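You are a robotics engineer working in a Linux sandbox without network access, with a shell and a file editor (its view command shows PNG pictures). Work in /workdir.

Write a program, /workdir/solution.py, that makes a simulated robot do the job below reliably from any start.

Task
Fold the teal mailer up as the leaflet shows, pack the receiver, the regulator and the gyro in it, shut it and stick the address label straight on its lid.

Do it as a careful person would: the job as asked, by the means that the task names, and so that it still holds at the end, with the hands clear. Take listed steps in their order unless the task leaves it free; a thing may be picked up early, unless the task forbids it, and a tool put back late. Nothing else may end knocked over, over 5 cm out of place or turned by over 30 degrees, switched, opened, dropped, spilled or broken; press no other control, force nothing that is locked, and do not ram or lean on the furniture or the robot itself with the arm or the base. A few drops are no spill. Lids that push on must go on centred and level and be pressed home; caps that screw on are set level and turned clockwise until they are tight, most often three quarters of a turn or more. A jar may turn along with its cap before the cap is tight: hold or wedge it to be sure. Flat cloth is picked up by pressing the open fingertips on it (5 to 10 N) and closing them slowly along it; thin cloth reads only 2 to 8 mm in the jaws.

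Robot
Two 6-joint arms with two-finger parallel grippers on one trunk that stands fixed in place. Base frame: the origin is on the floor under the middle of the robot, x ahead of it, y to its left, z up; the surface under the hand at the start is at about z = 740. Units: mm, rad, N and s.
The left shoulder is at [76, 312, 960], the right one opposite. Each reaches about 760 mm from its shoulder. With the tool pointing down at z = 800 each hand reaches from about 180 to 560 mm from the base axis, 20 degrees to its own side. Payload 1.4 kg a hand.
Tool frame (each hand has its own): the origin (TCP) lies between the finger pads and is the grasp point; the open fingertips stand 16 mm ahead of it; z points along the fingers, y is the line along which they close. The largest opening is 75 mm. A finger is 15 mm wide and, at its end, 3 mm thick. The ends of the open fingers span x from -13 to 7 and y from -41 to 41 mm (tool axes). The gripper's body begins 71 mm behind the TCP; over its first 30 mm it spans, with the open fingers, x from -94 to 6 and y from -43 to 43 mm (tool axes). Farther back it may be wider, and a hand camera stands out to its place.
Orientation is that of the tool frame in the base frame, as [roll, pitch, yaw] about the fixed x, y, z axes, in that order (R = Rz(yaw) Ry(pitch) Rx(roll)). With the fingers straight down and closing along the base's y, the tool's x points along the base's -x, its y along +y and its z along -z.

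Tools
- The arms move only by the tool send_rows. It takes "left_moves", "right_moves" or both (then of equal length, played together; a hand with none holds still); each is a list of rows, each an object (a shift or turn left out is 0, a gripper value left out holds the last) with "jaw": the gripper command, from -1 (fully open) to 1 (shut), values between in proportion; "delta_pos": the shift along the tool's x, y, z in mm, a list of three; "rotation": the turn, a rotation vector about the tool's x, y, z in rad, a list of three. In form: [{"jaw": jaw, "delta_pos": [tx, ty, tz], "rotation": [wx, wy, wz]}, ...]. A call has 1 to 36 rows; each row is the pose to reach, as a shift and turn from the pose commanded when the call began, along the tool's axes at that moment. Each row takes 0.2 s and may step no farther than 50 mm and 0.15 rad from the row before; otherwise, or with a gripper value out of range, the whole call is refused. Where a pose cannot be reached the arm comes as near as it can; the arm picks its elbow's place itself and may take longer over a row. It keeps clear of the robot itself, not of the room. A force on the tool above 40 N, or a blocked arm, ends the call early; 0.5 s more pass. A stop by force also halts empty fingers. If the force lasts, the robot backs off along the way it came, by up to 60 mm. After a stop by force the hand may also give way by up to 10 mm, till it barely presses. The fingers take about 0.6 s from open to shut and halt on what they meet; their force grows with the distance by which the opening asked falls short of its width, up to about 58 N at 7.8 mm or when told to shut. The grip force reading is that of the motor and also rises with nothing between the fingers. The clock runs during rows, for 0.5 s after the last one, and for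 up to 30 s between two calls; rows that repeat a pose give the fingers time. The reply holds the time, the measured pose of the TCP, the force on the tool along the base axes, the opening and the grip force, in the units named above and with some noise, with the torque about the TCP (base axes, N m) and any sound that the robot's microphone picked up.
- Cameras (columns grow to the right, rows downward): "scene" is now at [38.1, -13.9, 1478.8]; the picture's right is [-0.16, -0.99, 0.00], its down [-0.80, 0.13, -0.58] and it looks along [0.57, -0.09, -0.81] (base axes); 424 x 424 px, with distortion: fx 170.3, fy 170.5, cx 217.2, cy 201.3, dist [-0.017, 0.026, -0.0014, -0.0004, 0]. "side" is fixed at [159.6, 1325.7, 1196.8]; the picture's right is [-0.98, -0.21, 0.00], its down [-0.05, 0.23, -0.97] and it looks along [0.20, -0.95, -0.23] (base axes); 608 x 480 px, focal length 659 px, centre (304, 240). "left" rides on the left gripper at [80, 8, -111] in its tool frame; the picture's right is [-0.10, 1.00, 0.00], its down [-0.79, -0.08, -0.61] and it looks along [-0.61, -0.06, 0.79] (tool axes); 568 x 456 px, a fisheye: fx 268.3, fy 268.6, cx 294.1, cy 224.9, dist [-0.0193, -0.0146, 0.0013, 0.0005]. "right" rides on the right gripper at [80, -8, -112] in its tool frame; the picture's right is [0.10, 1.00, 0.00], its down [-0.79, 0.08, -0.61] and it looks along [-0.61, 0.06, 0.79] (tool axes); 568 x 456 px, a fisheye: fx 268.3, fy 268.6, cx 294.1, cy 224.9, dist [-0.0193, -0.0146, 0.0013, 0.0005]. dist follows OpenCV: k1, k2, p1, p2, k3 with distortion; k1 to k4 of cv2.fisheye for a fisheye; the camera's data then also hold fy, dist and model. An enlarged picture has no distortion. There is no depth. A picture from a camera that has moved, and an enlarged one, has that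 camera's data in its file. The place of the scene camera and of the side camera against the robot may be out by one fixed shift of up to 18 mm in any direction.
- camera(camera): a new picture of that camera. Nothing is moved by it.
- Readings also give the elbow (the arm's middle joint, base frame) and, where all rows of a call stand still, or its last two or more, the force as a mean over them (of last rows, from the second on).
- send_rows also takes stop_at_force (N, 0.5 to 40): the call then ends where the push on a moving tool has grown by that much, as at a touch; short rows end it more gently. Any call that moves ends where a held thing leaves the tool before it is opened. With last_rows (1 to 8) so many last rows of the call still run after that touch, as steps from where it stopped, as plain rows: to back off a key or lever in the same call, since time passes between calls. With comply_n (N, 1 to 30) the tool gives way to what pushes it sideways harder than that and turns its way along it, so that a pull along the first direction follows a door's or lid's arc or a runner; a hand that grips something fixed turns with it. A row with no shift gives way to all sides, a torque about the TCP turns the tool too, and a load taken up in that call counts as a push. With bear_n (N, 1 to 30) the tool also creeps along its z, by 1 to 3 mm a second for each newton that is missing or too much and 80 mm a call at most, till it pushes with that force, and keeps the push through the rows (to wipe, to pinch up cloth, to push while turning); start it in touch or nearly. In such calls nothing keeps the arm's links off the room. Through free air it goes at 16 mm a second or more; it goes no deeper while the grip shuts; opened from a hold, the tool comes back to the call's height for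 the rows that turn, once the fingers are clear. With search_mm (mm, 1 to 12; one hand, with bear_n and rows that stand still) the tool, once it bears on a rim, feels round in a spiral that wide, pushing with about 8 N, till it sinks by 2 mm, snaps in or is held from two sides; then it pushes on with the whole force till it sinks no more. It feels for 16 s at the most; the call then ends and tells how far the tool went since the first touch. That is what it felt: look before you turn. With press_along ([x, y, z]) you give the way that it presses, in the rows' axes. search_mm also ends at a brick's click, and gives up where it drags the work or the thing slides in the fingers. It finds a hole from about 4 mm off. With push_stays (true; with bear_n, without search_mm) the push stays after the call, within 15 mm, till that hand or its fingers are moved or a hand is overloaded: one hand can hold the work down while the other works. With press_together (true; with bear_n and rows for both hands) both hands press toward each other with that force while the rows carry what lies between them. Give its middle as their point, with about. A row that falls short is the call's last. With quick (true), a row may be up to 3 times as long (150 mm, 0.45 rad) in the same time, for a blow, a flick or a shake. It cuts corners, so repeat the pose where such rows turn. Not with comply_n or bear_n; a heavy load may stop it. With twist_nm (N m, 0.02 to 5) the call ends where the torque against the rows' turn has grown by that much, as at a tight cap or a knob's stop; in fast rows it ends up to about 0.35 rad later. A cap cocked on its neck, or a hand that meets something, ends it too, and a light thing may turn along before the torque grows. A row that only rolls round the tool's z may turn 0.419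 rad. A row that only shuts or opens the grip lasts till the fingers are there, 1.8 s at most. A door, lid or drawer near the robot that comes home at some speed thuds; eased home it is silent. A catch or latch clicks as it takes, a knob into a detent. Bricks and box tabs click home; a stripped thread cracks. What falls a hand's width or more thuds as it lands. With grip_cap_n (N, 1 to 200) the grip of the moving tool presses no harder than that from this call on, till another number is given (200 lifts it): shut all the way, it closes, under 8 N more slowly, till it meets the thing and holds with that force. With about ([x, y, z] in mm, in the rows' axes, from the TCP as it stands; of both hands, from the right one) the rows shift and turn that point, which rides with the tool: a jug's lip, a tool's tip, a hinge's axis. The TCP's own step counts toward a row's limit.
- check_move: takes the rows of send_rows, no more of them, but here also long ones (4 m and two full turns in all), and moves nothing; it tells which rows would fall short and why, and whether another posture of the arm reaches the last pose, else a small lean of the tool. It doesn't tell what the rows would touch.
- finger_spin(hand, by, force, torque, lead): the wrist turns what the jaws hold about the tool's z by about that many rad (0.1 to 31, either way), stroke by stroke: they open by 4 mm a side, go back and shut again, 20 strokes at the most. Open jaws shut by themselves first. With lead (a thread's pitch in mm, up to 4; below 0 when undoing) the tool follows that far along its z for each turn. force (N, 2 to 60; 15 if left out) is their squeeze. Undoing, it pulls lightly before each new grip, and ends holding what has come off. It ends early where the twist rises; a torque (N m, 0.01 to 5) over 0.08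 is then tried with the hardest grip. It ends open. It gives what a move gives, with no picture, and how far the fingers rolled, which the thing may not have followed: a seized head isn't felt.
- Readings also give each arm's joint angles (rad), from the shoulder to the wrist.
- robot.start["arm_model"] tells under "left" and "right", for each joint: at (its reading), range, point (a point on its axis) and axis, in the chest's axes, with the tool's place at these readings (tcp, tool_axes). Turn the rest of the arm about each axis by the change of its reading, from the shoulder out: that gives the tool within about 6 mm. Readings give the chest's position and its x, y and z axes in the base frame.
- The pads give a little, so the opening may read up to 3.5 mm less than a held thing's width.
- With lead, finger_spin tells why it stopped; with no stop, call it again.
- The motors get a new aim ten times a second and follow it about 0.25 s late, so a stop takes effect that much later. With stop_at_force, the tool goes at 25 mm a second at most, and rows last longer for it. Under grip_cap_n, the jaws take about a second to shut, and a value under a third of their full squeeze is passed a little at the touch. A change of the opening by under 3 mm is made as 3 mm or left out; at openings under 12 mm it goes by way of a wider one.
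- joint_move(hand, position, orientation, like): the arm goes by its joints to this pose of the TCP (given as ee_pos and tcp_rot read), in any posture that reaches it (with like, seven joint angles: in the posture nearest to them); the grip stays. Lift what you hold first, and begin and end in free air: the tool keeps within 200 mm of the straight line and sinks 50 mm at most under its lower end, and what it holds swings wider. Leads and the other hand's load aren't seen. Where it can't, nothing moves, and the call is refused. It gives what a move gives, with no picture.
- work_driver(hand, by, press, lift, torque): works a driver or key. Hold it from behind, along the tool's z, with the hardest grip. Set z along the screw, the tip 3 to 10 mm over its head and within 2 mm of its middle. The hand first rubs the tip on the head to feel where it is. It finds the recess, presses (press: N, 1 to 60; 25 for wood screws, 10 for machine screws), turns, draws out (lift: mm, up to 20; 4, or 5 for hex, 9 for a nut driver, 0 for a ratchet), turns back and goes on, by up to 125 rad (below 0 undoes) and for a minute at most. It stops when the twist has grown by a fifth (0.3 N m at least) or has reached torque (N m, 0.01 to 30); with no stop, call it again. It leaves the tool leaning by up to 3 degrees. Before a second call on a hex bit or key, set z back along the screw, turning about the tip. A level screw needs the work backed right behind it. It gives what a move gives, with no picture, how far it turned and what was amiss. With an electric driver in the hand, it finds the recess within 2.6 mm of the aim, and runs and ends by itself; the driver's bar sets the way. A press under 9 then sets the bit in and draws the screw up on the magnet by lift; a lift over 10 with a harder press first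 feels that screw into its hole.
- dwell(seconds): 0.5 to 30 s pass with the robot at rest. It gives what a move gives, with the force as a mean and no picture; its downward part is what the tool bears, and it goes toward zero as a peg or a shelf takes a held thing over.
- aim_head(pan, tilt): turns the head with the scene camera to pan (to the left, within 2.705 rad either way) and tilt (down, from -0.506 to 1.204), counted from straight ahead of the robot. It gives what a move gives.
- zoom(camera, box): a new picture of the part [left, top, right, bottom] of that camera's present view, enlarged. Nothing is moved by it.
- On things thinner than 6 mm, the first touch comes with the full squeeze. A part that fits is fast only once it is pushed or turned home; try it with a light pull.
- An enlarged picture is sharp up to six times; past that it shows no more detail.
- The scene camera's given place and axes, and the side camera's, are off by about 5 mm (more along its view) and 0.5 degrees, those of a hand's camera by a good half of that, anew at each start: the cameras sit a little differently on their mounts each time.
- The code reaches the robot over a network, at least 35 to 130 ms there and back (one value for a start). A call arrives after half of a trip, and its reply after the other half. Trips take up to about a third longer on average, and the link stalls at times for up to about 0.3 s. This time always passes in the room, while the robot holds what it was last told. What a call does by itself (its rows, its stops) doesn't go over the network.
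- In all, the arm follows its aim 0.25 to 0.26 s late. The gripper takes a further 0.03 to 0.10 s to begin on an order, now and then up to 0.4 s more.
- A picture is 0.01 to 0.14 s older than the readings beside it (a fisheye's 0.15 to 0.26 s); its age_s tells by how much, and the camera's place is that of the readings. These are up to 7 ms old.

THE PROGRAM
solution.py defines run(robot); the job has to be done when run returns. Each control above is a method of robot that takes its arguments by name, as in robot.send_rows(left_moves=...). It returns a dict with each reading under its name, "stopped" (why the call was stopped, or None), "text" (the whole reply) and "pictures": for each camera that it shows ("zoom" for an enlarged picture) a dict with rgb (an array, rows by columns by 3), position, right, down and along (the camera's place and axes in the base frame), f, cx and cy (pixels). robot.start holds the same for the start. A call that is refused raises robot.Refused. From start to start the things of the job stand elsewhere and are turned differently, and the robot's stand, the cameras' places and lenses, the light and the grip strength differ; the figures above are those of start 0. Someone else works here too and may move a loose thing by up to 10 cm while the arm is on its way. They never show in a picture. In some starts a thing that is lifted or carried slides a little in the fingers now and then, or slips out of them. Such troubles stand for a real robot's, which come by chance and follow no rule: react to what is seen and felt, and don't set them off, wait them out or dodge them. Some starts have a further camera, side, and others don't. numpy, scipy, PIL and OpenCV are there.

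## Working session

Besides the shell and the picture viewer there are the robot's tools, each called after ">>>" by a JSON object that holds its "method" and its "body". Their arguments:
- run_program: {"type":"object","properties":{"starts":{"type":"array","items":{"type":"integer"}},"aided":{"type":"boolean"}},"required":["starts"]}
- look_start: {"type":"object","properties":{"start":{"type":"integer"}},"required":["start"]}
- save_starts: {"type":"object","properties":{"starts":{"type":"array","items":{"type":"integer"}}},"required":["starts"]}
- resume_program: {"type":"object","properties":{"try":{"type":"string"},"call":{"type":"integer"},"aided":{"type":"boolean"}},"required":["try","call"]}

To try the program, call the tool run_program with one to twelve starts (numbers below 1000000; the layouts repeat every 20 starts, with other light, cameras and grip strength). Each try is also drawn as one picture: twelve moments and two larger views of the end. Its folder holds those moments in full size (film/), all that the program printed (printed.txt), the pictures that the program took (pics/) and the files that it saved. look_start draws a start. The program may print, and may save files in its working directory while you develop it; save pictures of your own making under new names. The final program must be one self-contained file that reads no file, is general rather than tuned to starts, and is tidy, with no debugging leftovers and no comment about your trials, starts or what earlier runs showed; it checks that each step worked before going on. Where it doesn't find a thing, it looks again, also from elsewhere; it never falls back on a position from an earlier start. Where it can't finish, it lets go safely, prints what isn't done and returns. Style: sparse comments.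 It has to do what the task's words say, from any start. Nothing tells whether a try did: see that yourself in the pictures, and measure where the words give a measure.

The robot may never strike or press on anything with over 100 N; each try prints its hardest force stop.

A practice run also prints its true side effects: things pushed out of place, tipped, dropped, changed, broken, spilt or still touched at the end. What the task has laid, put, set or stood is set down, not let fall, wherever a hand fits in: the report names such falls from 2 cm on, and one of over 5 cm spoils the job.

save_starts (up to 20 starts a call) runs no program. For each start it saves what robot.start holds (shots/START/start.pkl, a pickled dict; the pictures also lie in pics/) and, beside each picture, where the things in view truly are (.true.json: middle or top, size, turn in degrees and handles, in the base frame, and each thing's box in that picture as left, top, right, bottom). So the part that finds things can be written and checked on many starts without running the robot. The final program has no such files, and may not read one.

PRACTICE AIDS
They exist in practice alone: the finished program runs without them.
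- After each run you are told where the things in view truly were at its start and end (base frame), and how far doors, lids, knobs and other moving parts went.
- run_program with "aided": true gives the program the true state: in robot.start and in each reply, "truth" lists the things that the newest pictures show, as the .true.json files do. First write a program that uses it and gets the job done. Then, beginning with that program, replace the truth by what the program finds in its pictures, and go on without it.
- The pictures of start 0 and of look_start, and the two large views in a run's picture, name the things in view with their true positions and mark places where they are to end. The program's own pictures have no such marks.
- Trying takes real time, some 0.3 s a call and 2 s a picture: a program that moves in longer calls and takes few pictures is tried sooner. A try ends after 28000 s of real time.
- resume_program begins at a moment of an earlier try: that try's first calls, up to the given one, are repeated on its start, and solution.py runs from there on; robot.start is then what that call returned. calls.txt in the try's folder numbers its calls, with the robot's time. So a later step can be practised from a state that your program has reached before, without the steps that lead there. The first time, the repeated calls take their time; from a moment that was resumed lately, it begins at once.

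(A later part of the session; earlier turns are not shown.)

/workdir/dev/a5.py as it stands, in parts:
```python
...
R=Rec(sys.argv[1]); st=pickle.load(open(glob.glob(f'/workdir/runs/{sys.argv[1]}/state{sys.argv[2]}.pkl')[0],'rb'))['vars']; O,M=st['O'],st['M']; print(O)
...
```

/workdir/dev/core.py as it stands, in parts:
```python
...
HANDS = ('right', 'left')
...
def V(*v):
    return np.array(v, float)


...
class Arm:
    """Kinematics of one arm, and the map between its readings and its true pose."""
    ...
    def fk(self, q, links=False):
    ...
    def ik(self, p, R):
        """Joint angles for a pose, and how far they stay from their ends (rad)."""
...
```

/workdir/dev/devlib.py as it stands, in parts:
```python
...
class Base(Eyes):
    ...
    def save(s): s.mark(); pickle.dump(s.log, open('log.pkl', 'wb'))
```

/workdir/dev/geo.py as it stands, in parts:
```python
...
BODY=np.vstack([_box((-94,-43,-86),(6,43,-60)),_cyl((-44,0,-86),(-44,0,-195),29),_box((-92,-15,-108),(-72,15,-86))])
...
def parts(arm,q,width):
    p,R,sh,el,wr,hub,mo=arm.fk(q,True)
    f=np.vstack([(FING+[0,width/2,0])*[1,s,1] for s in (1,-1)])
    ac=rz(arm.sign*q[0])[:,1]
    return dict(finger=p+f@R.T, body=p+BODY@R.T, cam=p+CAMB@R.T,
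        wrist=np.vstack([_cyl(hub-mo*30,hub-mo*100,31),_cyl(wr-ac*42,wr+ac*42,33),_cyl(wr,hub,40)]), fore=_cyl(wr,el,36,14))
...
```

>>> {"method": "run_program", "body": {"starts": [22,26,27,31,24,25,39,37], "aided": true}}

```text
start 22: the program ran to its end; ended at 70 s after 54 calls; force stops 0; side effects: none; picture: runs/111_start22/film.png
truly, at the start (base frame, mm): teal mailer middle [294.0, -36.0, 741.0], turned -70.0 degrees; receiver middle [483.0, 345.0, 752.0], turned 46.0 degrees; teal mailer inside top [298.0, -34.0, 743.0], turned -70.0 degrees; regulator middle [540.0, 296.0, 753.0], turned 53.0 degrees; gyro middle [426.0, 394.0, 752.0], turned 55.0 degrees; address label middle [249.0, -356.0, 815.0], turned -93.0 degrees; sunscreen middle [215.0, 585.0, 781.0], turned -100.0 degrees; field tray middle [345.0, 630.0, 755.0], turned 0.0 degrees; stopwatch middle [214.0, 666.0, 748.0], turned -75.0 degrees; teal mailer front wall middle [212.0, -65.0, 741.0], turned to 0.0 degrees (shut 90.0, open 0.0); teal mailer back wall middle [377.0, -6.0, 741.0], turned to -0.0 degrees (shut 90.0, open 0.0); teal mailer left outer wall middle [252.0, 82.0, 741.0], turned to -0.0 degrees (shut 90.0, open 0.0); teal mailer left front ear middle [174.0, 44.0, 741.0], turned to -0.0 degrees (shut 90.0, open 0.0); teal mailer right outer wall middle [336.0, -153.0, 741.0], turned to -0.0 degrees (shut 90.0, open 0.0); teal mailer right front ear middle [251.0, -173.0, 741.0], turned to -0.0 degrees (shut 90.0, open 0.0); teal mailer left wall top middle [241.0, 115.0, 741.0], turned to 0.0 degrees (shut 90.0, open 0.0)
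truly, at the end (base frame, mm): teal mailer middle [294.0, -36.0, 741.0], turned -70.0 degrees; receiver middle [483.0, 345.0, 752.0], turned 46.0 degrees; teal mailer inside top [298.0, -34.0, 743.0], turned -70.0 degrees; regulator middle [540.0, 296.0, 753.0], turned 53.0 degrees; gyro middle [426.0, 394.0, 752.0], turned 55.0 degrees; address label middle [249.0, -355.0, 815.0], turned -93.0 degrees; teal mailer back wall middle [377.0, -6.0, 741.0], turned to -0.0 degrees (shut 90.0, open 0.0); teal mailer left back ear middle [337.0, 102.0, 741.0], turned to 0.0 degrees (shut 90.0, open 0.0); teal mailer left outer wall middle [252.0, 82.0, 741.0], turned to -0.0 degrees (shut 90.0, open 0.0); teal mailer lid middle [459.0, 23.0, 741.0], turned to -0.0 degrees (shut 90.0, open 0.0); label feeder middle [297.0, -358.0, 777.0], turned -93.0 degrees; teal mailer left lid wing middle [424.0, 122.0, 741.0], turned to 0.0 degrees (shut 90.0, open 0.0); teal mailer left wall top middle [241.0, 115.0, 741.0], turned to 0.0 degrees (shut 90.0, open 0.0); teal mailer right back ear middle [415.0, -115.0, 741.0], turned to 0.0 degrees (shut 90.0, open 0.0); teal mailer front wall middle [212.0, -65.0, 741.0], turned to 0.0 degrees (shut 90.0, open 0.0); teal mailer left inner wall middle [229.0, 147.0, 741.0], turned to 0.0 degrees (shut 90.0, open 0.0)
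truly, parts that move: teal mailer front wall turns from 90 (shut) to 0 (open) degrees: 0 at the start, 0 to 0 on the way, 0 at the end; teal mailer back wall turns from 90 (shut) to 0 (open) degrees: -0 at the start, -0 to -0 on the way, -0 at the end; teal mailer left outer wall turns from 90 (shut) to 0 (open) degrees: -0 at the start, -0 to -0 on the way, -0 at the end; teal mailer left front ear turns from 90 (shut) to 0 (open) degrees: -0 at the start, -0 to -0 on the way, -0 at the end; teal mailer right outer wall turns from 90 (shut) to 0 (open) degrees: -0 at the start, -0 to -0 on the way, -0 at the end; teal mailer right front ear turns from 90 (shut) to 0 (open) degrees: -0 at the start, -0 to -0 on the way, -0 at the end; teal mailer left wall top turns from 90 (shut) to 0 (open) degrees: 0 at the start, 0 to 0 on the way, 0 at the end; teal mailer right inner wall turns from 90 (shut) to 0 (open) degrees: 0 at the start, 0 to 0 on the way, 0 at the end

start 26: the program ran to its end; ended at 70 s after 54 calls; force stops 0; side effects: ml label is still touched; picture: runs/111_start26/film.png
truly, at the start (base frame, mm): teal mailer middle [279.0, -43.0, 741.0], turned -100.0 degrees; receiver middle [565.0, 332.0, 752.0], turned 102.0 degrees; teal mailer inside top [282.0, -44.0, 743.0], turned -100.0 degrees; regulator middle [637.0, 352.0, 753.0], turned 109.0 degrees; gyro middle [493.0, 312.0, 752.0], turned 111.0 degrees; address label middle [318.0, -404.0, 815.0], turned -58.0 degrees; teal mailer front wall middle [192.0, -27.0, 741.0], turned to -0.0 degrees (shut 90.0, open 0.0); teal mailer back wall middle [365.0, -59.0, 741.0], turned to -0.0 degrees (shut 90.0, open 0.0); teal mailer right outer wall middle [256.0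, -166.0, 741.0], turned to -0.0 degrees (shut 90.0, open 0.0); teal mailer right front ear middle [172.0, -140.0, 741.0], turned to -0.0 degrees (shut 90.0, open 0.0); teal mailer left inner wall middle [314.0, 148.0, 741.0], turned to 0.0 degrees (shut 90.0, open 0.0); teal mailer left outer wall middle [301.0, 80.0, 741.0], turned to -0.0 degrees (shut 90.0, open 0.0); teal mailer right back ear middle [343.0, -172.0, 741.0], turned to 0.0 degrees (shut 90.0, open 0.0); teal mailer right wall top middle [250.0, -200.0, 741.0], turned to 0.0 degrees (shut 90.0, open 0.0); teal mailer left front ear middle [214.0, 86.0, 741.0], turned to -0.0 degrees (shut 90.0, open 0.0); teal mailer left wall top middle [308.0, 114.0, 741.0], turned to 0.0 degrees (shut 90.0, open 0.0)
truly, at the end (base frame, mm): teal mailer middle [279.0, -43.0, 741.0], turned -100.0 degrees; receiver middle [565.0, 332.0, 752.0], turned 102.0 degrees; teal mailer inside top [282.0, -44.0, 743.0], turned -100.0 degrees; regulator middle [637.0, 352.0, 753.0], turned 109.0 degrees; gyro middle [493.0, 312.0, 752.0], turned 111.0 degrees; address label middle [372.0, -6.0, 893.0], turned -90.0 degrees; teal mailer left back ear middle [385.0, 54.0, 741.0], turned to 0.0 degrees (shut 90.0, open 0.0); teal mailer left outer wall middle [301.0, 80.0, 741.0], turned to -0.0 degrees (shut 90.0, open 0.0); teal mailer left wall top middle [308.0, 114.0, 741.0], turned to 0.0 degrees (shut 90.0, open 0.0); teal mailer back wall middle [365.0, -59.0, 741.0], turned to -0.0 degrees (shut 90.0, open 0.0); teal mailer left inner wall middle [314.0, 148.0, 741.0], turned to 0.0 degrees (shut 90.0, open 0.0); teal mailer left lid wing middle [469.0, 29.0, 741.0], turned to 0.0 degrees (shut 90.0, open 0.0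); teal mailer left front ear middle [214.0, 86.0, 741.0], turned to -0.0 degrees (shut 90.0, open 0.0); label feeder middle [358.0, -378.0, 777.0], turned -57.0 degrees; teal mailer lid middle [450.0, -75.0, 741.0], turned to -0.0 degrees (shut 90.0, open 0.0); teal mailer front wall middle [192.0, -27.0, 741.0], turned to -0.0 degrees (shut 90.0, open 0.0)
truly, parts that move: teal mailer front wall turns from 90 (shut) to 0 (open) degrees: -0 at the start, -0 to -0 on the way, -0 at the end; teal mailer back wall turns from 90 (shut) to 0 (open) degrees: -0 at the start, -0 to -0 on the way, -0 at the end; teal mailer right outer wall turns from 90 (shut) to 0 (open) degrees: -0 at the start, -0 to -0 on the way, -0 at the end; teal mailer right front ear turns from 90 (shut) to 0 (open) degrees: -0 at the start, -0 to -0 on the way, -0 at the end; teal mailer left inner wall turns from 90 (shut) to 0 (open) degrees: 0 at the start, 0 to 0 on the way, 0 at the end; teal mailer left outer wall turns from 90 (shut) to 0 (open) degrees: -0 at the start, -0 to -0 on the way, -0 at the end; teal mailer right back ear turns from 90 (shut) to 0 (open) degrees: 0 at the start, 0 to 0 on the way, 0 at the end; teal mailer right wall top turns from 90 (shut) to 0 (open) degrees: 0 at the start, 0 to 0 on the way, 0 at the end

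start 27: the program ran to its end; ended at 65 s after 54 calls; force stops 0; side effects: none; picture: runs/111_start27/film.png
truly, at the start (base frame, mm): teal mailer middle [263.0, -44.0, 741.0], turned -102.0 degrees; receiver middle [308.0, 342.0, 752.0], turned -145.0 degrees; teal mailer inside top [267.0, -45.0, 743.0], turned -102.0 degrees; regulator middle [262.0, 402.0, 753.0], turned -138.0 degrees; gyro middle [353.0, 283.0, 752.0], turned -136.0 degrees; address label middle [251.0, -363.0, 815.0], turned -91.0 degrees; label feeder middle [299.0, -363.0, 777.0], turned -91.0 degrees; teal mailer left inner wall middle [305.0, 146.0, 741.0], turned to 0.0 degrees (shut 90.0, open 0.0); teal mailer left wall top middle [298.0, 112.0, 741.0], turned to 0.0 degrees (shut 90.0, open 0.0); spares tray middle [308.0, 342.0, 746.0], turned -142.0 degrees; teal mailer right inner wall middle [221.0, -233.0, 741.0], turned to 0.0 degrees (shut 90.0, open 0.0); teal mailer left outer wall middle [290.0, 78.0, 741.0], turned to -0.0 degrees (shut 90.0, open 0.0); teal mailer left back ear middle [373.0, 50.0, 741.0], turned to 0.0 degrees (shut 90.0, open 0.0); teal mailer right wall top middle [229.0, -200.0, 741.0], turned to 0.0 degrees (shut 90.0, open 0.0); teal mailer left front ear middle [203.0, 87.0, 741.0], turned to -0.0 degrees (shut 90.0, open 0.0); teal mailer right back ear middle [323.0, -175.0, 741.0], turned to 0.0 degrees (shut 90.0, open 0.0)
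truly, at the end (base frame, mm): teal mailer middle [263.0, -44.0, 741.0], turned -102.0 degrees; receiver middle [308.0, 342.0, 752.0], turned -145.0 degrees; teal mailer inside top [267.0, -45.0, 743.0], turned -102.0 degrees; regulator middle [262.0, 402.0, 753.0], turned -138.0 degrees; gyro middle [353.0, 283.0, 752.0], turned -136.0 degrees; address label middle [251.0, -362.0, 815.0], turned -91.0 degrees; teal mailer left back ear middle [373.0, 50.0, 741.0], turned to 0.0 degrees (shut 90.0, open 0.0); teal mailer left outer wall middle [290.0, 78.0, 741.0], turned to -0.0 degrees (shut 90.0, open 0.0); teal mailer back wall middle [349.0, -63.0, 741.0], turned to -0.0 degrees (shut 90.0, open 0.0); teal mailer left wall top middle [298.0, 112.0, 741.0], turned to 0.0 degrees (shut 90.0, open 0.0); teal mailer left lid wing middle [457.0, 21.0, 741.0], turned to 0.0 degrees (shut 90.0, open 0.0); label feeder middle [299.0, -363.0, 777.0], turned -91.0 degrees; teal mailer left inner wall middle [305.0, 146.0, 741.0], turned to 0.0 degrees (shut 90.0, open 0.0); teal mailer lid middle [434.0, -82.0, 741.0], turned to -0.0 degrees (shut 90.0, open 0.0); teal mailer left front ear middle [203.0, 87.0, 741.0], turned to -0.0 degrees (shut 90.0, open 0.0); teal mailer front wall middle [178.0, -25.0, 741.0], turned to 0.0 degrees (shut 90.0, open 0.0)
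truly, parts that move: teal mailer left inner wall turns from 90 (shut) to 0 (open) degrees: 0 at the start, 0 to 0 on the way, 0 at the end; teal mailer left wall top turns from 90 (shut) to 0 (open) degrees: 0 at the start, 0 to 0 on the way, 0 at the end; teal mailer right inner wall turns from 90 (shut) to 0 (open) degrees: 0 at the start, 0 to 0 on the way, 0 at the end; teal mailer left outer wall turns from 90 (shut) to 0 (open) degrees: -0 at the start, -0 to -0 on the way, -0 at the end; teal mailer left back ear turns from 90 (shut) to 0 (open) degrees: 0 at the start, 0 to 0 on the way, 0 at the end; teal mailer right wall top turns from 90 (shut) to 0 (open) degrees: 0 at the start, 0 to 0 on the way, 0 at the end; teal mailer left front ear turns from 90 (shut) to 0 (open) degrees: -0 at the start, -0 to -0 on the way, -0 at the end; teal mailer right back ear turns from 90 (shut) to 0 (open) degrees: 0 at the start, 0 to 0 on the way, 0 at the end

start 31: the program ran to its end; ended at 71 s after 54 calls; force stops 0; side effects: ml label is still touched; picture: runs/111_start31/film.png
truly, at the start (base frame, mm): teal mailer middle [333.0, 47.0, 741.0], turned -114.0 degrees; receiver middle [554.0, 412.0, 752.0], turned -102.0 degrees; teal mailer inside top [337.0, 45.0, 743.0], turned -114.0 degrees; regulator middle [480.0, 424.0, 753.0], turned -95.0 degrees; gyro middle [628.0, 400.0, 752.0], turned -93.0 degrees; address label middle [359.0, -356.0, 815.0], turned -70.0 degrees; teal mailer left front ear middle [302.0, 187.0, 741.0], turned to -0.0 degrees (shut 90.0, open 0.0); teal mailer right outer wall middle [282.0, -67.0, 741.0], turned to -0.0 degrees (shut 90.0, open 0.0); teal mailer right wall top middle [268.0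, -99.0, 741.0], turned to 0.0 degrees (shut 90.0, open 0.0); teal mailer right front ear middle [207.0, -22.0, 741.0], turned to -0.0 degrees (shut 90.0, open 0.0); teal mailer right inner wall middle [254.0, -130.0, 741.0], turned to 0.0 degrees (shut 90.0, open 0.0); teal mailer left inner wall middle [413.0, 224.0, 741.0], turned to 0.0 degrees (shut 90.0, open 0.0); teal mailer left wall top middle [399.0, 193.0, 741.0], turned to 0.0 degrees (shut 90.0, open 0.0); teal mailer right back ear middle [365.0, -94.0, 741.0], turned to 0.0 degrees (shut 90.0, open 0.0); teal mailer left outer wall middle [385.0, 161.0, 741.0], turned to -0.0 degrees (shut 90.0, open 0.0); teal mailer front wall middle [253.0, 83.0, 741.0], turned to 0.0 degrees (shut 90.0, open 0.0)
truly, at the end (base frame, mm): teal mailer middle [333.0, 47.0, 741.0], turned -114.0 degrees; receiver middle [554.0, 412.0, 752.0], turned -102.0 degrees; teal mailer inside top [337.0, 45.0, 743.0], turned -114.0 degrees; regulator middle [480.0, 424.0, 753.0], turned -95.0 degrees; gyro middle [628.0, 400.0, 752.0], turned -93.0 degrees; address label middle [379.0, -1.0, 889.0], turned -87.0 degrees; teal mailer back wall middle [414.0, 11.0, 741.0], turned to -0.0 degrees (shut 90.0, open 0.0); teal mailer front wall middle [253.0, 83.0, 741.0], turned to 0.0 degrees (shut 90.0, open 0.0); teal mailer right outer wall middle [282.0, -67.0, 741.0], turned to -0.0 degrees (shut 90.0, open 0.0); teal mailer left outer wall middle [385.0, 161.0, 741.0], turned to -0.0 degrees (shut 90.0, open 0.0); teal mailer right back ear middle [365.0, -94.0, 741.0], turned to 0.0 degrees (shut 90.0, open 0.0); teal mailer left back ear middle [460.0, 116.0, 741.0], turned to 0.0 degrees (shut 90.0, open 0.0); teal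 mailer right front ear middle [207.0, -22.0, 741.0], turned to -0.0 degrees (shut 90.0, open 0.0); teal mailer left front ear middle [302.0, 187.0, 741.0], turned to -0.0 degrees (shut 90.0, open 0.0); teal mailer right wall top middle [268.0, -99.0, 741.0], turned to 0.0 degrees (shut 90.0, open 0.0); teal mailer lid middle [492.0, -25.0, 741.0], turned to -0.0 degrees (shut 90.0, open 0.0)
truly, parts that move: teal mailer left front ear turns from 90 (shut) to 0 (open) degrees: -0 at the start, -0 to -0 on the way, -0 at the end; teal mailer right outer wall turns from 90 (shut) to 0 (open) degrees: -0 at the start, -0 to -0 on the way, -0 at the end; teal mailer right wall top turns from 90 (shut) to 0 (open) degrees: 0 at the start, 0 to 0 on the way, 0 at the end; teal mailer right front ear turns from 90 (shut) to 0 (open) degrees: -0 at the start, -0 to -0 on the way, -0 at the end; teal mailer right inner wall turns from 90 (shut) to 0 (open) degrees: 0 at the start, 0 to 0 on the way, 0 at the end; teal mailer left inner wall turns from 90 (shut) to 0 (open) degrees: 0 at the start, 0 to 0 on the way, 0 at the end; teal mailer left wall top turns from 90 (shut) to 0 (open) degrees: 0 at the start, 0 to 0 on the way, 0 at the end; teal mailer right back ear turns from 90 (shut) to 0 (open) degrees: 0 at the start, 0 to 0 on the way, 0 at the end

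start 24: the program ran to its end; ended at 68 s after 54 calls; force stops 0; side effects: ml label is still touched; picture: runs/111_start24/film.png
truly, at the start (base frame, mm): teal mailer middle [258.0, -112.0, 741.0], turned -104.0 degrees; receiver middle [343.0, 270.0, 752.0], turned -10.0 degrees; teal mailer inside top [262.0, -113.0, 743.0], turned -104.0 degrees; regulator middle [335.0, 195.0, 753.0], turned -3.0 degrees; gyro middle [351.0, 345.0, 752.0], turned -1.0 degrees; address label middle [328.0, -466.0, 815.0], turned -94.0 degrees; teal mailer back wall middle [343.0, -134.0, 741.0], turned to -0.0 degrees (shut 90.0, open 0.0); teal mailer lid middle [427.0, -155.0, 741.0], turned to -0.0 degrees (shut 90.0, open 0.0); teal mailer right back ear middle [314.0, -245.0, 741.0], turned to 0.0 degrees (shut 90.0, open 0.0); teal mailer right lid wing middle [401.0, -257.0, 741.0], turned to 0.0 degrees (shut 90.0, open 0.0); teal mailer right outer wall middle [227.0, -234.0, 741.0], turned to -0.0 degrees (shut 90.0, open 0.0); teal mailer left back ear middle [370.0, -22.0, 741.0], turned to 0.0 degrees (shut 90.0, open 0.0); teal mailer left lid wing middle [453.0, -53.0, 741.0], turned to 0.0 degrees (shut 90.0, open 0.0); teal mailer tuck flap middle [507.0, -176.0, 741.0], turned to -0.0 degrees (shut 90.0, open 0.0); teal mailer right wall top middle [219.0, -267.0, 741.0], turned to 0.0 degrees (shut 90.0, open 0.0); teal mailer left outer wall middle [289.0, 9.0, 741.0], turned to -0.0 degrees (shut 90.0, open 0.0)
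truly, at the end (base frame, mm): teal mailer middle [258.0, -112.0, 741.0], turned -104.0 degrees; receiver middle [343.0, 270.0, 752.0], turned -10.0 degrees; teal mailer inside top [262.0, -113.0, 743.0], turned -104.0 degrees; regulator middle [335.0, 195.0, 753.0], turned -3.0 degrees; gyro middle [351.0, 345.0, 752.0], turned -1.0 degrees; address label middle [377.0, 20.0, 899.0], turned -85.0 degrees; teal mailer left back ear middle [370.0, -22.0, 741.0], turned to 0.0 degrees (shut 90.0, open 0.0); teal mailer left outer wall middle [289.0, 9.0, 741.0], turned to -0.0 degrees (shut 90.0, open 0.0); teal mailer left wall top middle [297.0, 43.0, 741.0], turned to 0.0 degrees (shut 90.0, open 0.0); teal mailer left inner wall middle [306.0, 76.0, 741.0], turned to 0.0 degrees (shut 90.0, open 0.0); sunscreen middle [215.0, 485.0, 781.0], turned -100.0 degrees; teal mailer left lid wing middle [453.0, -53.0, 741.0], turned to 0.0 degrees (shut 90.0, open 0.0); teal mailer back wall middle [343.0, -134.0, 741.0], turned to -0.0 degrees (shut 90.0, open 0.0); teal mailer left front ear middle [202.0, 20.0, 741.0], turned to -0.0 degrees (shut 90.0, open 0.0); teal mailer lid middle [427.0, -155.0, 741.0], turned to -0.0 degrees (shut 90.0, open 0.0); teal mailer front wall middle [173.0, -91.0, 741.0], turned to 0.0 degrees (shut 90.0, open 0.0)
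truly, parts that move: teal mailer back wall turns from 90 (shut) to 0 (open) degrees: -0 at the start, -0 to -0 on the way, -0 at the end; teal mailer lid turns from 90 (shut) to 0 (open) degrees: -0 at the start, -0 to -0 on the way, -0 at the end; teal mailer right back ear turns from 90 (shut) to 0 (open) degrees: 0 at the start, 0 to 0 on the way, 0 at the end; teal mailer right lid wing turns from 90 (shut) to 0 (open) degrees: 0 at the start, 0 to 0 on the way, 0 at the end; teal mailer right outer wall turns from 90 (shut) to 0 (open) degrees: -0 at the start, -0 to -0 on the way, -0 at the end; teal mailer left back ear turns from 90 (shut) to 0 (open) degrees: 0 at the start, 0 to 0 on the way, 0 at the end; teal mailer left lid wing turns from 90 (shut) to 0 (open) degrees: 0 at the start, 0 to 0 on the way, 0 at the end; teal mailer tuck flap turns from 90 (shut) to 0 (open) degrees: -0 at the start, -0 to -0 on the way, -0 at the end

start 25: the program ran to its end; ended at 70 s after 54 calls; force stops 0; side effects: ml label is still touched; picture: runs/111_start25/film.png
truly, at the start (base frame, mm): teal mailer middle [399.0, -82.0, 741.0], turned -75.0 degrees; receiver middle [596.0, 251.0, 752.0], turned -116.0 degrees; teal mailer inside top [403.0, -81.0, 743.0], turned -75.0 degrees; regulator middle [527.0, 280.0, 753.0], turned -109.0 degrees; gyro middle [665.0, 222.0, 752.0], turned -107.0 degrees; address label middle [391.0, -485.0, 815.0], turned -70.0 degrees; sunscreen middle [315.0, 485.0, 781.0], turned -100.0 degrees; stopwatch middle [314.0, 566.0, 748.0], turned -75.0 degrees; teal mailer front wall middle [315.0, -105.0, 741.0], turned to 0.0 degrees (shut 90.0, open 0.0); teal mailer right front ear middle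 [346.0, -215.0, 741.0], turned to -0.0 degrees (shut 90.0, open 0.0); field tray middle [445.0, 530.0, 755.0], turned 0.0 degrees; teal mailer right outer wall middle [432.0, -202.0, 741.0], turned to -0.0 degrees (shut 90.0, open 0.0); teal mailer left front ear middle [285.0, 6.0, 741.0], turned to -0.0 degrees (shut 90.0, open 0.0); teal mailer right wall top middle [441.0, -236.0, 741.0], turned to 0.0 degrees (shut 90.0, open 0.0); teal mailer right inner wall middle [450.0, -269.0, 741.0], turned to 0.0 degrees (shut 90.0, open 0.0); teal mailer left outer wall middle [366.0, 39.0, 741.0], turned to -0.0 degrees (shut 90.0, open 0.0)
truly, at the end (base frame, mm): teal mailer middle [399.0, -82.0, 741.0], turned -75.0 degrees; receiver middle [596.0, 251.0, 752.0], turned -116.0 degrees; teal mailer inside top [403.0, -81.0, 743.0], turned -75.0 degrees; regulator middle [527.0, 280.0, 753.0], turned -109.0 degrees; gyro middle [665.0, 222.0, 752.0], turned -107.0 degrees; address label middle [377.0, 6.0, 903.0], turned -88.0 degrees; teal mailer left front ear middle [285.0, 6.0, 741.0], turned to -0.0 degrees (shut 90.0, open 0.0); teal mailer left outer wall middle [366.0, 39.0, 741.0], turned to -0.0 degrees (shut 90.0, open 0.0); teal mailer left wall top middle [357.0, 72.0, 741.0], turned to 0.0 degrees (shut 90.0, open 0.0); teal mailer front wall middle [315.0, -105.0, 741.0], turned to 0.0 degrees (shut 90.0, open 0.0); teal mailer left inner wall middle [348.0, 106.0, 741.0], turned to 0.0 degrees (shut 90.0, open 0.0); sunscreen middle [315.0, 485.0, 781.0], turned -100.0 degrees; teal mailer left back ear middle [452.0, 52.0, 741.0], turned to 0.0 degrees (shut 90.0, open 0.0); teal mailer back wall middle [484.0, -58.0, 741.0], turned to -0.0 degrees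 (shut 90.0, open 0.0); stopwatch middle [314.0, 566.0, 748.0], turned -75.0 degrees; teal mailer right front ear middle [346.0, -215.0, 741.0], turned to -0.0 degrees (shut 90.0, open 0.0)
truly, parts that move: teal mailer front wall turns from 90 (shut) to 0 (open) degrees: 0 at the start, 0 to 0 on the way, 0 at the end; teal mailer right front ear turns from 90 (shut) to 0 (open) degrees: -0 at the start, -0 to -0 on the way, -0 at the end; teal mailer right outer wall turns from 90 (shut) to 0 (open) degrees: -0 at the start, -0 to -0 on the way, -0 at the end; teal mailer left front ear turns from 90 (shut) to 0 (open) degrees: -0 at the start, -0 to -0 on the way, -0 at the end; teal mailer right wall top turns from 90 (shut) to 0 (open) degrees: 0 at the start, 0 to 0 on the way, 0 at the end; teal mailer right inner wall turns from 90 (shut) to 0 (open) degrees: 0 at the start, 0 to 0 on the way, 0 at the end; teal mailer left outer wall turns from 90 (shut) to 0 (open) degrees: -0 at the start, -0 to -0 on the way, -0 at the end; teal mailer left inner wall turns from 90 (shut) to 0 (open) degrees: 0 at the start, 0 to 0 on the way, 0 at the end

start 39: the program ran to its end; ended at 70 s after 54 calls; force stops 0; side effects: ml label is still touched; picture: runs/111_start39/film.png
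truly, at the start (base frame, mm): teal mailer middle [281.0, 49.0, 741.0], turned -76.0 degrees; receiver middle [439.0, 394.0, 752.0], turned 28.0 degrees; teal mailer inside top [285.0, 50.0, 743.0], turned -76.0 degrees; regulator middle [477.0, 329.0, 753.0], turned 35.0 degrees; gyro middle [400.0, 458.0, 752.0], turned 37.0 degrees; address label middle [305.0, -338.0, 815.0], turned -80.0 degrees; teal mailer front wall middle [196.0, 28.0, 741.0], turned to 0.0 degrees (shut 90.0, open 0.0); teal mailer right outer wall middle [311.0, -73.0, 741.0], turned to -0.0 degrees (shut 90.0, open 0.0); teal mailer right front ear middle [224.0, -83.0, 741.0], turned to -0.0 degrees (shut 90.0, open 0.0); teal mailer back wall middle [367.0, 70.0, 741.0], turned to -0.0 degrees (shut 90.0, open 0.0); teal mailer right wall top middle [319.0, -106.0, 741.0], turned to 0.0 degrees (shut 90.0, open 0.0); teal mailer right back ear middle [393.0, -42.0, 741.0], turned to 0.0 degrees (shut 90.0, open 0.0); teal mailer left outer wall middle [252.0, 170.0, 741.0], turned to -0.0 degrees (shut 90.0, open 0.0); teal mailer left inner wall middle [235.0, 237.0, 741.0], turned to 0.0 degrees (shut 90.0, open 0.0); teal mailer left front ear middle [170.0, 140.0, 741.0], turned to -0.0 degrees (shut 90.0, open 0.0); teal mailer right inner wall middle [327.0, -140.0, 741.0], turned to 0.0 degrees (shut 90.0, open 0.0)
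truly, at the end (base frame, mm): teal mailer middle [281.0, 49.0, 741.0], turned -76.0 degrees; receiver middle [439.0, 394.0, 752.0], turned 28.0 degrees; teal mailer inside top [285.0, 50.0, 743.0], turned -76.0 degrees; regulator middle [477.0, 329.0, 753.0], turned 35.0 degrees; gyro middle [400.0, 458.0, 752.0], turned 37.0 degrees; address label middle [371.0, -14.0, 887.0], turned -94.0 degrees; teal mailer back wall middle [367.0, 70.0, 741.0], turned to -0.0 degrees (shut 90.0, open 0.0); teal mailer right back ear middle [393.0, -42.0, 741.0], turned to 0.0 degrees (shut 90.0, open 0.0); teal mailer right outer wall middle [311.0, -73.0, 741.0], turned to -0.0 degrees (shut 90.0, open 0.0); teal mailer lid middle [451.0, 90.0, 741.0], turned to -0.0 degrees (shut 90.0, open 0.0); teal mailer right lid wing middle [476.0, -12.0, 741.0], turned to 0.0 degrees (shut 90.0, open 0.0); teal mailer right wall top middle [319.0, -106.0, 741.0], turned to 0.0 degrees (shut 90.0, open 0.0); teal mailer front wall middle [196.0, 28.0, 741.0], turned to 0.0 degrees (shut 90.0, open 0.0); teal mailer left back ear middle [338.0, 181.0, 741.0], turned to 0.0 degrees (shut 90.0, open 0.0); teal mailer right front ear middle [224.0, -83.0, 741.0], turned to -0.0 degrees (shut 90.0, open 0.0); teal mailer right inner wall middle [327.0, -140.0, 741.0], turned to 0.0 degrees (shut 90.0, open 0.0)
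truly, parts that move: teal mailer front wall turns from 90 (shut) to 0 (open) degrees: 0 at the start, 0 to 0 on the way, 0 at the end; teal mailer right outer wall turns from 90 (shut) to 0 (open) degrees: -0 at the start, -0 to -0 on the way, -0 at the end; teal mailer right front ear turns from 90 (shut) to 0 (open) degrees: -0 at the start, -0 to -0 on the way, -0 at the end; teal mailer back wall turns from 90 (shut) to 0 (open) degrees: -0 at the start, -0 to -0 on the way, -0 at the end; teal mailer right wall top turns from 90 (shut) to 0 (open) degrees: 0 at the start, 0 to 0 on the way, 0 at the end; teal mailer right back ear turns from 90 (shut) to 0 (open) degrees: 0 at the start, 0 to 0 on the way, 0 at the end; teal mailer left outer wall turns from 90 (shut) to 0 (open) degrees: -0 at the start, -0 to -0 on the way, -0 at the end; teal mailer left inner wall turns from 90 (shut) to 0 (open) degrees: 0 at the start, 0 to 0 on the way, 0 at the end

start 37: the program ran to its end; ended at 72 s after 54 calls; force stops 0; side effects: ml label is still touched; picture: runs/111_start37/film.png
truly, at the start (base frame, mm): teal mailer middle [348.0, -40.0, 741.0], turned -73.0 degrees; receiver middle [559.0, 240.0, 752.0], turned -84.0 degrees; teal mailer inside top [351.0, -39.0, 743.0], turned -73.0 degrees; regulator middle [485.0, 229.0, 753.0], turned -77.0 degrees; gyro middle [633.0, 252.0, 752.0], turned -75.0 degrees; address label middle [351.0, -458.0, 815.0], turned -88.0 degrees; sunscreen middle [315.0, 535.0, 781.0], turned -100.0 degrees; teal mailer front wall middle [264.0, -65.0, 741.0], turned to 0.0 degrees (shut 90.0, open 0.0); teal mailer right front ear middle [298.0, -175.0, 741.0], turned to -0.0 degrees (shut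 90.0, open 0.0); teal mailer right outer wall middle [384.0, -160.0, 741.0], turned to -0.0 degrees (shut 90.0, open 0.0); teal mailer right wall top middle [394.0, -193.0, 741.0], turned to 0.0 degrees (shut 90.0, open 0.0); stopwatch middle [314.0, 616.0, 748.0], turned -75.0 degrees; teal mailer back wall middle [432.0, -14.0, 741.0], turned to -0.0 degrees (shut 90.0, open 0.0); teal mailer right inner wall middle [404.0, -226.0, 741.0], turned to 0.0 degrees (shut 90.0, open 0.0); teal mailer right back ear middle [464.0, -125.0, 741.0], turned to 0.0 degrees (shut 90.0, open 0.0); teal mailer left front ear middle [231.0, 45.0, 741.0], turned to -0.0 degrees (shut 90.0, open 0.0)
truly, at the end (base frame, mm): teal mailer middle [348.0, -40.0, 741.0], turned -73.0 degrees; receiver middle [559.0, 240.0, 752.0], turned -84.0 degrees; teal mailer inside top [351.0, -39.0, 743.0], turned -73.0 degrees; regulator middle [485.0, 229.0, 753.0], turned -77.0 degrees; gyro middle [633.0, 252.0, 752.0], turned -75.0 degrees; address label middle [371.0, 17.0, 901.0], turned -83.0 degrees; teal mailer left outer wall middle [311.0, 80.0, 741.0], turned to -0.0 degrees (shut 90.0, open 0.0); teal mailer front wall middle [264.0, -65.0, 741.0], turned to 0.0 degrees (shut 90.0, open 0.0); teal mailer back wall middle [432.0, -14.0, 741.0], turned to -0.0 degrees (shut 90.0, open 0.0); teal mailer left front ear middle [231.0, 45.0, 741.0], turned to -0.0 degrees (shut 90.0, open 0.0); teal mailer left back ear middle [397.0, 95.0, 741.0], turned to 0.0 degrees (shut 90.0, open 0.0); teal mailer left wall top middle [301.0, 113.0, 741.0], turned to 0.0 degrees (shut 90.0, open 0.0); sunscreen middle [315.0, 535.0, 781.0], turned -100.0 degrees; teal mailer left inner wall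 middle [291.0, 146.0, 741.0], turned to 0.0 degrees (shut 90.0, open 0.0); teal mailer right outer wall middle [384.0, -160.0, 741.0], turned to -0.0 degrees (shut 90.0, open 0.0); teal mailer right front ear middle [298.0, -175.0, 741.0], turned to -0.0 degrees (shut 90.0, open 0.0)
truly, parts that move: teal mailer front wall turns from 90 (shut) to 0 (open) degrees: 0 at the start, 0 to 0 on the way, 0 at the end; teal mailer right front ear turns from 90 (shut) to 0 (open) degrees: -0 at the start, -0 to -0 on the way, -0 at the end; teal mailer right outer wall turns from 90 (shut) to 0 (open) degrees: -0 at the start, -0 to -0 on the way, -0 at the end; teal mailer right wall top turns from 90 (shut) to 0 (open) degrees: 0 at the start, 0 to 0 on the way, 0 at the end; teal mailer back wall turns from 90 (shut) to 0 (open) degrees: -0 at the start, -0 to -0 on the way, -0 at the end; teal mailer right inner wall turns from 90 (shut) to 0 (open) degrees: 0 at the start, 0 to 0 on the way, 0 at the end; teal mailer right back ear turns from 90 (shut) to 0 (open) degrees: 0 at the start, 0 to 0 on the way, 0 at the end; teal mailer left front ear turns from 90 (shut) to 0 (open) degrees: -0 at the start, -0 to -0 on the way, -0 at the end
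```

```bash
cd /workdir && for s in 22 27 26 31 39 24 25 37; do echo == $s; W=140 ./o 111 $s | sed -n '/^MARK/,$p' | grep -vE "locate|MARK|None" | sed -E 's/ [lr] [-0-9,]+ d [-0-9,]+ F [-0-9,]+ box.*//' | grep -v "^label .*xx" | awk '!(/^label/ && n++)' ; done 2>&1 | head -90
```

```text
== 22
  spot white [ 256.6 -353.2  815.4] -91.5 0.91 105 0.93
label 5.0 (-1, 80, (18, 30), (10, 20), (23, -144), (30, -502))
  spot white [ 251.2 -352.5  824.8] -90.6 0.62 51 0.48
  spot white [ 251.2 -352.5  824.8] -90.6 0.62 51 0.48
  spot white [ 330.6 -344.   815. ] -90.1 0.7 19 0.27
  spot white [ 330.6 -344.   815. ] -90.1 0.7 19 0.27
truth [249.0, -356.0, 815.0] -93.0
[48] label  l 28,-23,4 d -1,2,8 F -1,1,1 w11
   label [ 285.3 -151.7   75. ] -23.0 0 [815.0, 817.0]
[49]  ! stopped in row 7 (left hand): the held thing left the tool; the commanded pose is now the measured one
[50] peeled  l 20,-21,38 d 0,0,0 F 1,0,-2
   label [ 284.4 -151.4   74. ] -23.0 0 [814.0, 816.0]
  spot white [ 256.4 -352.2  816.3] -91.8 0.91 106 0.93
(array([ 256.4, -352.2,  816.3]), array([[-0.,  1.,  0.],
       [-1., -0.,  0.],
       [ 0.,  0.,  1.]]))
[54] hover  l 18,-23,171 d 0,0,1 F -1,2,-1
   label [ 284.4 -151.4   74. ] -23.0 0 [814.0, 816.0]
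== 27
  spot white [ 261.9 -357.7  816.1] -89.0 0.94 105 0.94
label 5.0 (-1, 80, (18, 30), (10, 20), (22, -139), (30, -500))
  spot white [ 259.7 -357.3  825.7] -87.9 0.67 89 0.69
truth [251.0, -363.0, 815.0] -91.0
[47]  ! left hand out of reach, approached as far as the arm can: row 4 (row 4: the arm would meet the other arm; short by 24.0 mm and 0.017
[48] label  l 27,-21,2 d 0,0,0 F 2,-1,1 w13
   label [314.5  54.6  78. ] 11.0 0 [815.0, 824.0]
[49]  ! left hand out of reach, approached as far as the arm can: row 1 (row 1: the arm would meet the other arm; short by 16.0 mm and 0.017
[50] peeled  l 27,-21,2 d 0,0,0 F 2,-1,1 w13
   label [314.5  54.6  79. ] 11.0 0 [815.0, 824.0]
[51]  ! left hand out of reach, approached as far as the arm can: row 1 (row 1: the arm would meet the other arm; short by 34.0 mm and 0.035
  spot white [ 261.4 -356.6  817.7] -89.1 0.94 106 0.93
(array([ 261.4, -356.6,  817.7]), array([[ 0.,  1.,  0.],
       [-1.,  0.,  0.],
       [ 0.,  0.,  1.]]))
[54] hover  l 16,-25,170 d 2,1,2 F -1,2,-2 w13
   label [313.5  54.4  74. ] 11.0 0 [815.0, 816.0]
== 26
  spot white [ 311.7 -403.3  815.1] -58.3 0.92 106 0.95
label 11.7 (-1, 90, (10, 30), (5, 20), (9, -119), (24, -546))
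[41]  ! left hand out of reach, approached as far as the arm can: row 31 (row 31: the arm would meet the other arm; short by 7.0 mm and 0.01
[42]  ! left hand out of reach, approached as far as the arm can: row 1 (row 1: the arm would meet the other arm; short by 9.0 mm and 0.017 
  spot white [ 309.2 -403.5  824.2] -57.7 0.75 90 0.93
truth [318.0, -404.0, 815.0] -58.0
[48] label  l 25,-25,12 d 2,3,-2 F -1,-1,-1
   label [350.5 102.4  84. ] 43.0 3 [815.0, 835.0]
[50] peeled  l 17,-38,68 d 1,1,4 F -1,0,-1
   label [360.  95. 118.] 42.0 40 [827.0, 891.0]
  spot white [ 312.7 -404.2  815.1] -38.9 -0.1 4 0.08
  spot white [ 312.7 -404.2  815.1] -38.9 -0.1 4 0.08
[54] hover  l 21,-28,170 d 0,3,-3 F -1,2,-2
   label [-52.6  85.2 152. ] 10.0 30 [869.0, 917.0]
== 31
  spot white [ 359.1 -359.8  814.9] -70.0 0.91 105 0.92
label 5.4 (-1, 90, (10, 20), (5, 20), (17, -167), (23, -508))
  spot white [ 362.7 -365.   824. ] -69.0 0.63 92 0.92
truth [359.0, -356.0, 815.0] -70.0
[48] label  l 29,-34,10 d 0,12,-3 F 1,-1,-2
   label [360.8 190.2  81. ] 46.0 0 [815.0, 829.0]
[50] peeled  l 18,-35,66 d 1,-2,3 F -2,0,-1
   label [362.9 195.5 117. ] 47.0 33 [831.0, 885.0]
  spot white [ 347.9 -371.7  814.9] -38.1 -0.09 6 0.1
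  spot white [ 347.9 -371.7  814.9] -38.1 -0.09 6 0.1
[54] hover  l 20,-23,169 d 1,-2,-1 F -1,2,-1
   label [ 25.1  61.5 148. ] 27.0 30 [865.0, 913.0]
== 39
  spot white [ 306.9 -333.6  814.9] -79.9 0.92 105 0.94
label 4.8 (-1, 80, (10, 30), (10, 20), (19, -145), (27, -492))
  spot white [ 303.9 -334.   824.8] -78.7 0.67 86 0.69
truth [305.0, -338.0, 815.0] -80.0
[48] label  l 25,-23,10 d 2,1,0 F -1,0,-1
   label [383.5 -69.9  84. ] -4.0 1 [815.0, 834.0]
[50] peeled  l 16,-37,70 d 1,0,2 F 0,0,-2
   label [385.7 -85.9 120. ] -6.0 40 [829.0, 893.0]
  spot white [ 293.4 -340.2  814.9] -48.7 -0.07 6 0.1
  spot white [ 293.4 -340.2  814.9] -48.7 -0.07 6 0.1
[54] hover  l 17,-21,169 d 1,-2,3 F 0,2,-1
   label [ 82.9  72.1 146. ] -18.0 33 [860.0, 914.0]
== 24
  spot white [ 329.5 -465.2  815.3] -93.9 0.92 105 0.93
label 7.4 (1, 20, (42, 20), (25, 30), (19, 182), (16, -298))
  spot white [ 326.2 -469.3  817.8] -93.7 0.89 103 0.92
truth [328.0, -466.0, 815.0] -94.0
[48] label  r 27,-21,16 d 0,2,-3 F 0,-4,3
   label [326.3 154.5  86. ] 10.0 0 [815.0, 839.0]
[50] peeled  r 19,-34,76 d -2,0,-1 F 0,0,-1
   label [327.3 134.2 119. ] 15.0 52 [821.0, 899.0]
  spot white [ 332.  -460.7  815.4] -88.8 0.56 31 0.28
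  spot white [ 332.  -460.7  815.4] -88.8 0.56 31 0.28
[54] hover  r -3,-19,192 d 5,0,1 F 1,0,0
```

```bash
cd /workdir && cat > dev/t26.py <<'E'
from dry import *
import pickle
np.set_printoptions(precision=0,suppress=True,linewidth=200)
for s,calls in ((27,(44,46,47,49,51)),(26,(41,42,46,49)),(22,(46,47,49)),(39,(47,49))):
    log=pickle.load(open(f'/workdir/runs/111_start{s}/log.pkl','rb'))
    for c in calls:
        r=log[c-1][2]
        if 'left_ee_pos' not in r: continue
        P={}
        for h in HANDS:
            a=Arm(h); q=a.ik(V(*r[h+'_ee_pos']),Rotation.from_euler('xyz',r[h+'_tcp_rot']).as_matrix())[0]; P[h]=parts(a,q,20)
        p,R,*_=a.fk(q,True); cam=p+R@a.BODY[5]
        d=min((cKDTree(v).query(u)[0].min(),n,m) for n,u in P['left'].items() for m,v in P['right'].items())
        print(s,c,log[c-1][0],'p',p,'cam',cam,'to base',np.hypot(*(cam-(60,-300,0))[:2]).round(),round(d[0]),d[1:], [l[:150] for l in r['text'].split('\n') if 'reach' in l])
E
cd dev; python3 t26.py; cd ..; ./mont 111_start27 2>/dev/null; python3 - <<'E'
from PIL import Image
import glob
f=[sorted(glob.glob('/workdir/runs/111_start27/film/*'))[k] for k in (-3,-2)]+[sorted(glob.glob('/workdir/runs/111_start22/pics/*left*.png'))[-1]]
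print(f)
ims=[Image.open(x).convert('RGB') for x in f]; ims=[i.resize((int(i.width*520/i.height),520)) for i in ims]
W=Image.new('RGB',(sum(i.width for i in ims),520)); x=0
for i in ims: W.paste(i,(x,0)); x+=i.width
W.save('/workdir/pics/a.png')
E
```

```text
27 46 send_rows p [ 215. -330.  847.] cam [ 110. -253.  918.] to base 69.0 92 ('body', 'finger') []
27 47 send_rows p [ 214. -330.  846.] cam [ 110. -253.  917.] to base 69.0 93 ('body', 'finger') ['left hand out of reach, approached as far as the arm can: row 4 (row 4: the arm would meet the other arm; short by 24.0 mm and 0.017 rad)']
27 49 send_rows p [ 214. -330.  846.] cam [ 110. -253.  917.] to base 69.0 93 ('body', 'finger') ['left hand out of reach, approached as far as the arm can: row 1 (row 1: the arm would meet the other arm; short by 16.0 mm and 0.017 rad)']
27 51 send_rows p [ 214. -330.  846.] cam [ 110. -253.  917.] to base 69.0 93 ('body', 'finger') ['left hand out of reach, approached as far as the arm can: row 1 (row 1: the arm would meet the other arm; short by 34.0 mm and 0.035 rad)']
26 41 send_rows p [ 265. -353.  887.] cam [ 140. -323.  961.] to base 84.0 60 ('finger', 'finger') ['left hand out of reach, approached as far as the arm can: row 31 (row 31: the arm would meet the other arm; short by 7.0 mm and 0.017 rad)']
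26 42 send_rows p [ 267. -354.  888.] cam [ 142. -324.  962.] to base 85.0 60 ('finger', 'finger') ['left hand out of reach, approached as far as the arm can: row 1 (row 1: the arm would meet the other arm; short by 9.0 mm and 0.017 rad)']
26 46 send_rows p [ 275. -385.  837.] cam [ 150. -354.  911.] to base 105.0 63 ('body', 'finger') []
26 49 send_rows p [ 267. -402.  903.] cam [ 143. -371.  977.] to base 109.0 18 ('finger', 'finger') []
22 46 send_rows p [ 224. -320.  837.] cam [ 125. -239.  912.] to base 89.0 101 ('body', 'finger') []
22 47 send_rows p [ 221. -319.  836.] cam [ 123. -240.  915.] to base 87.0 102 ('body', 'finger') []
22 49 send_rows p [ 223. -326.  870.] cam [ 123. -248.  946.] to base 82.0 82 ('finger', 'finger') []
39 47 send_rows p [ 270. -303.  849.] cam [ 157. -244.  924.] to base 112.0 124 ('body', 'finger') []
39 49 send_rows p [ 258. -315.  908.] cam [ 145. -256.  983.] to base 96.0 76 ('finger', 'finger') []
['/workdir/runs/111_start27/film/09_60s.png', '/workdir/runs/111_start27/film/10_65s.png', '/workdir/runs/111_start22/pics/052_left.png']
```

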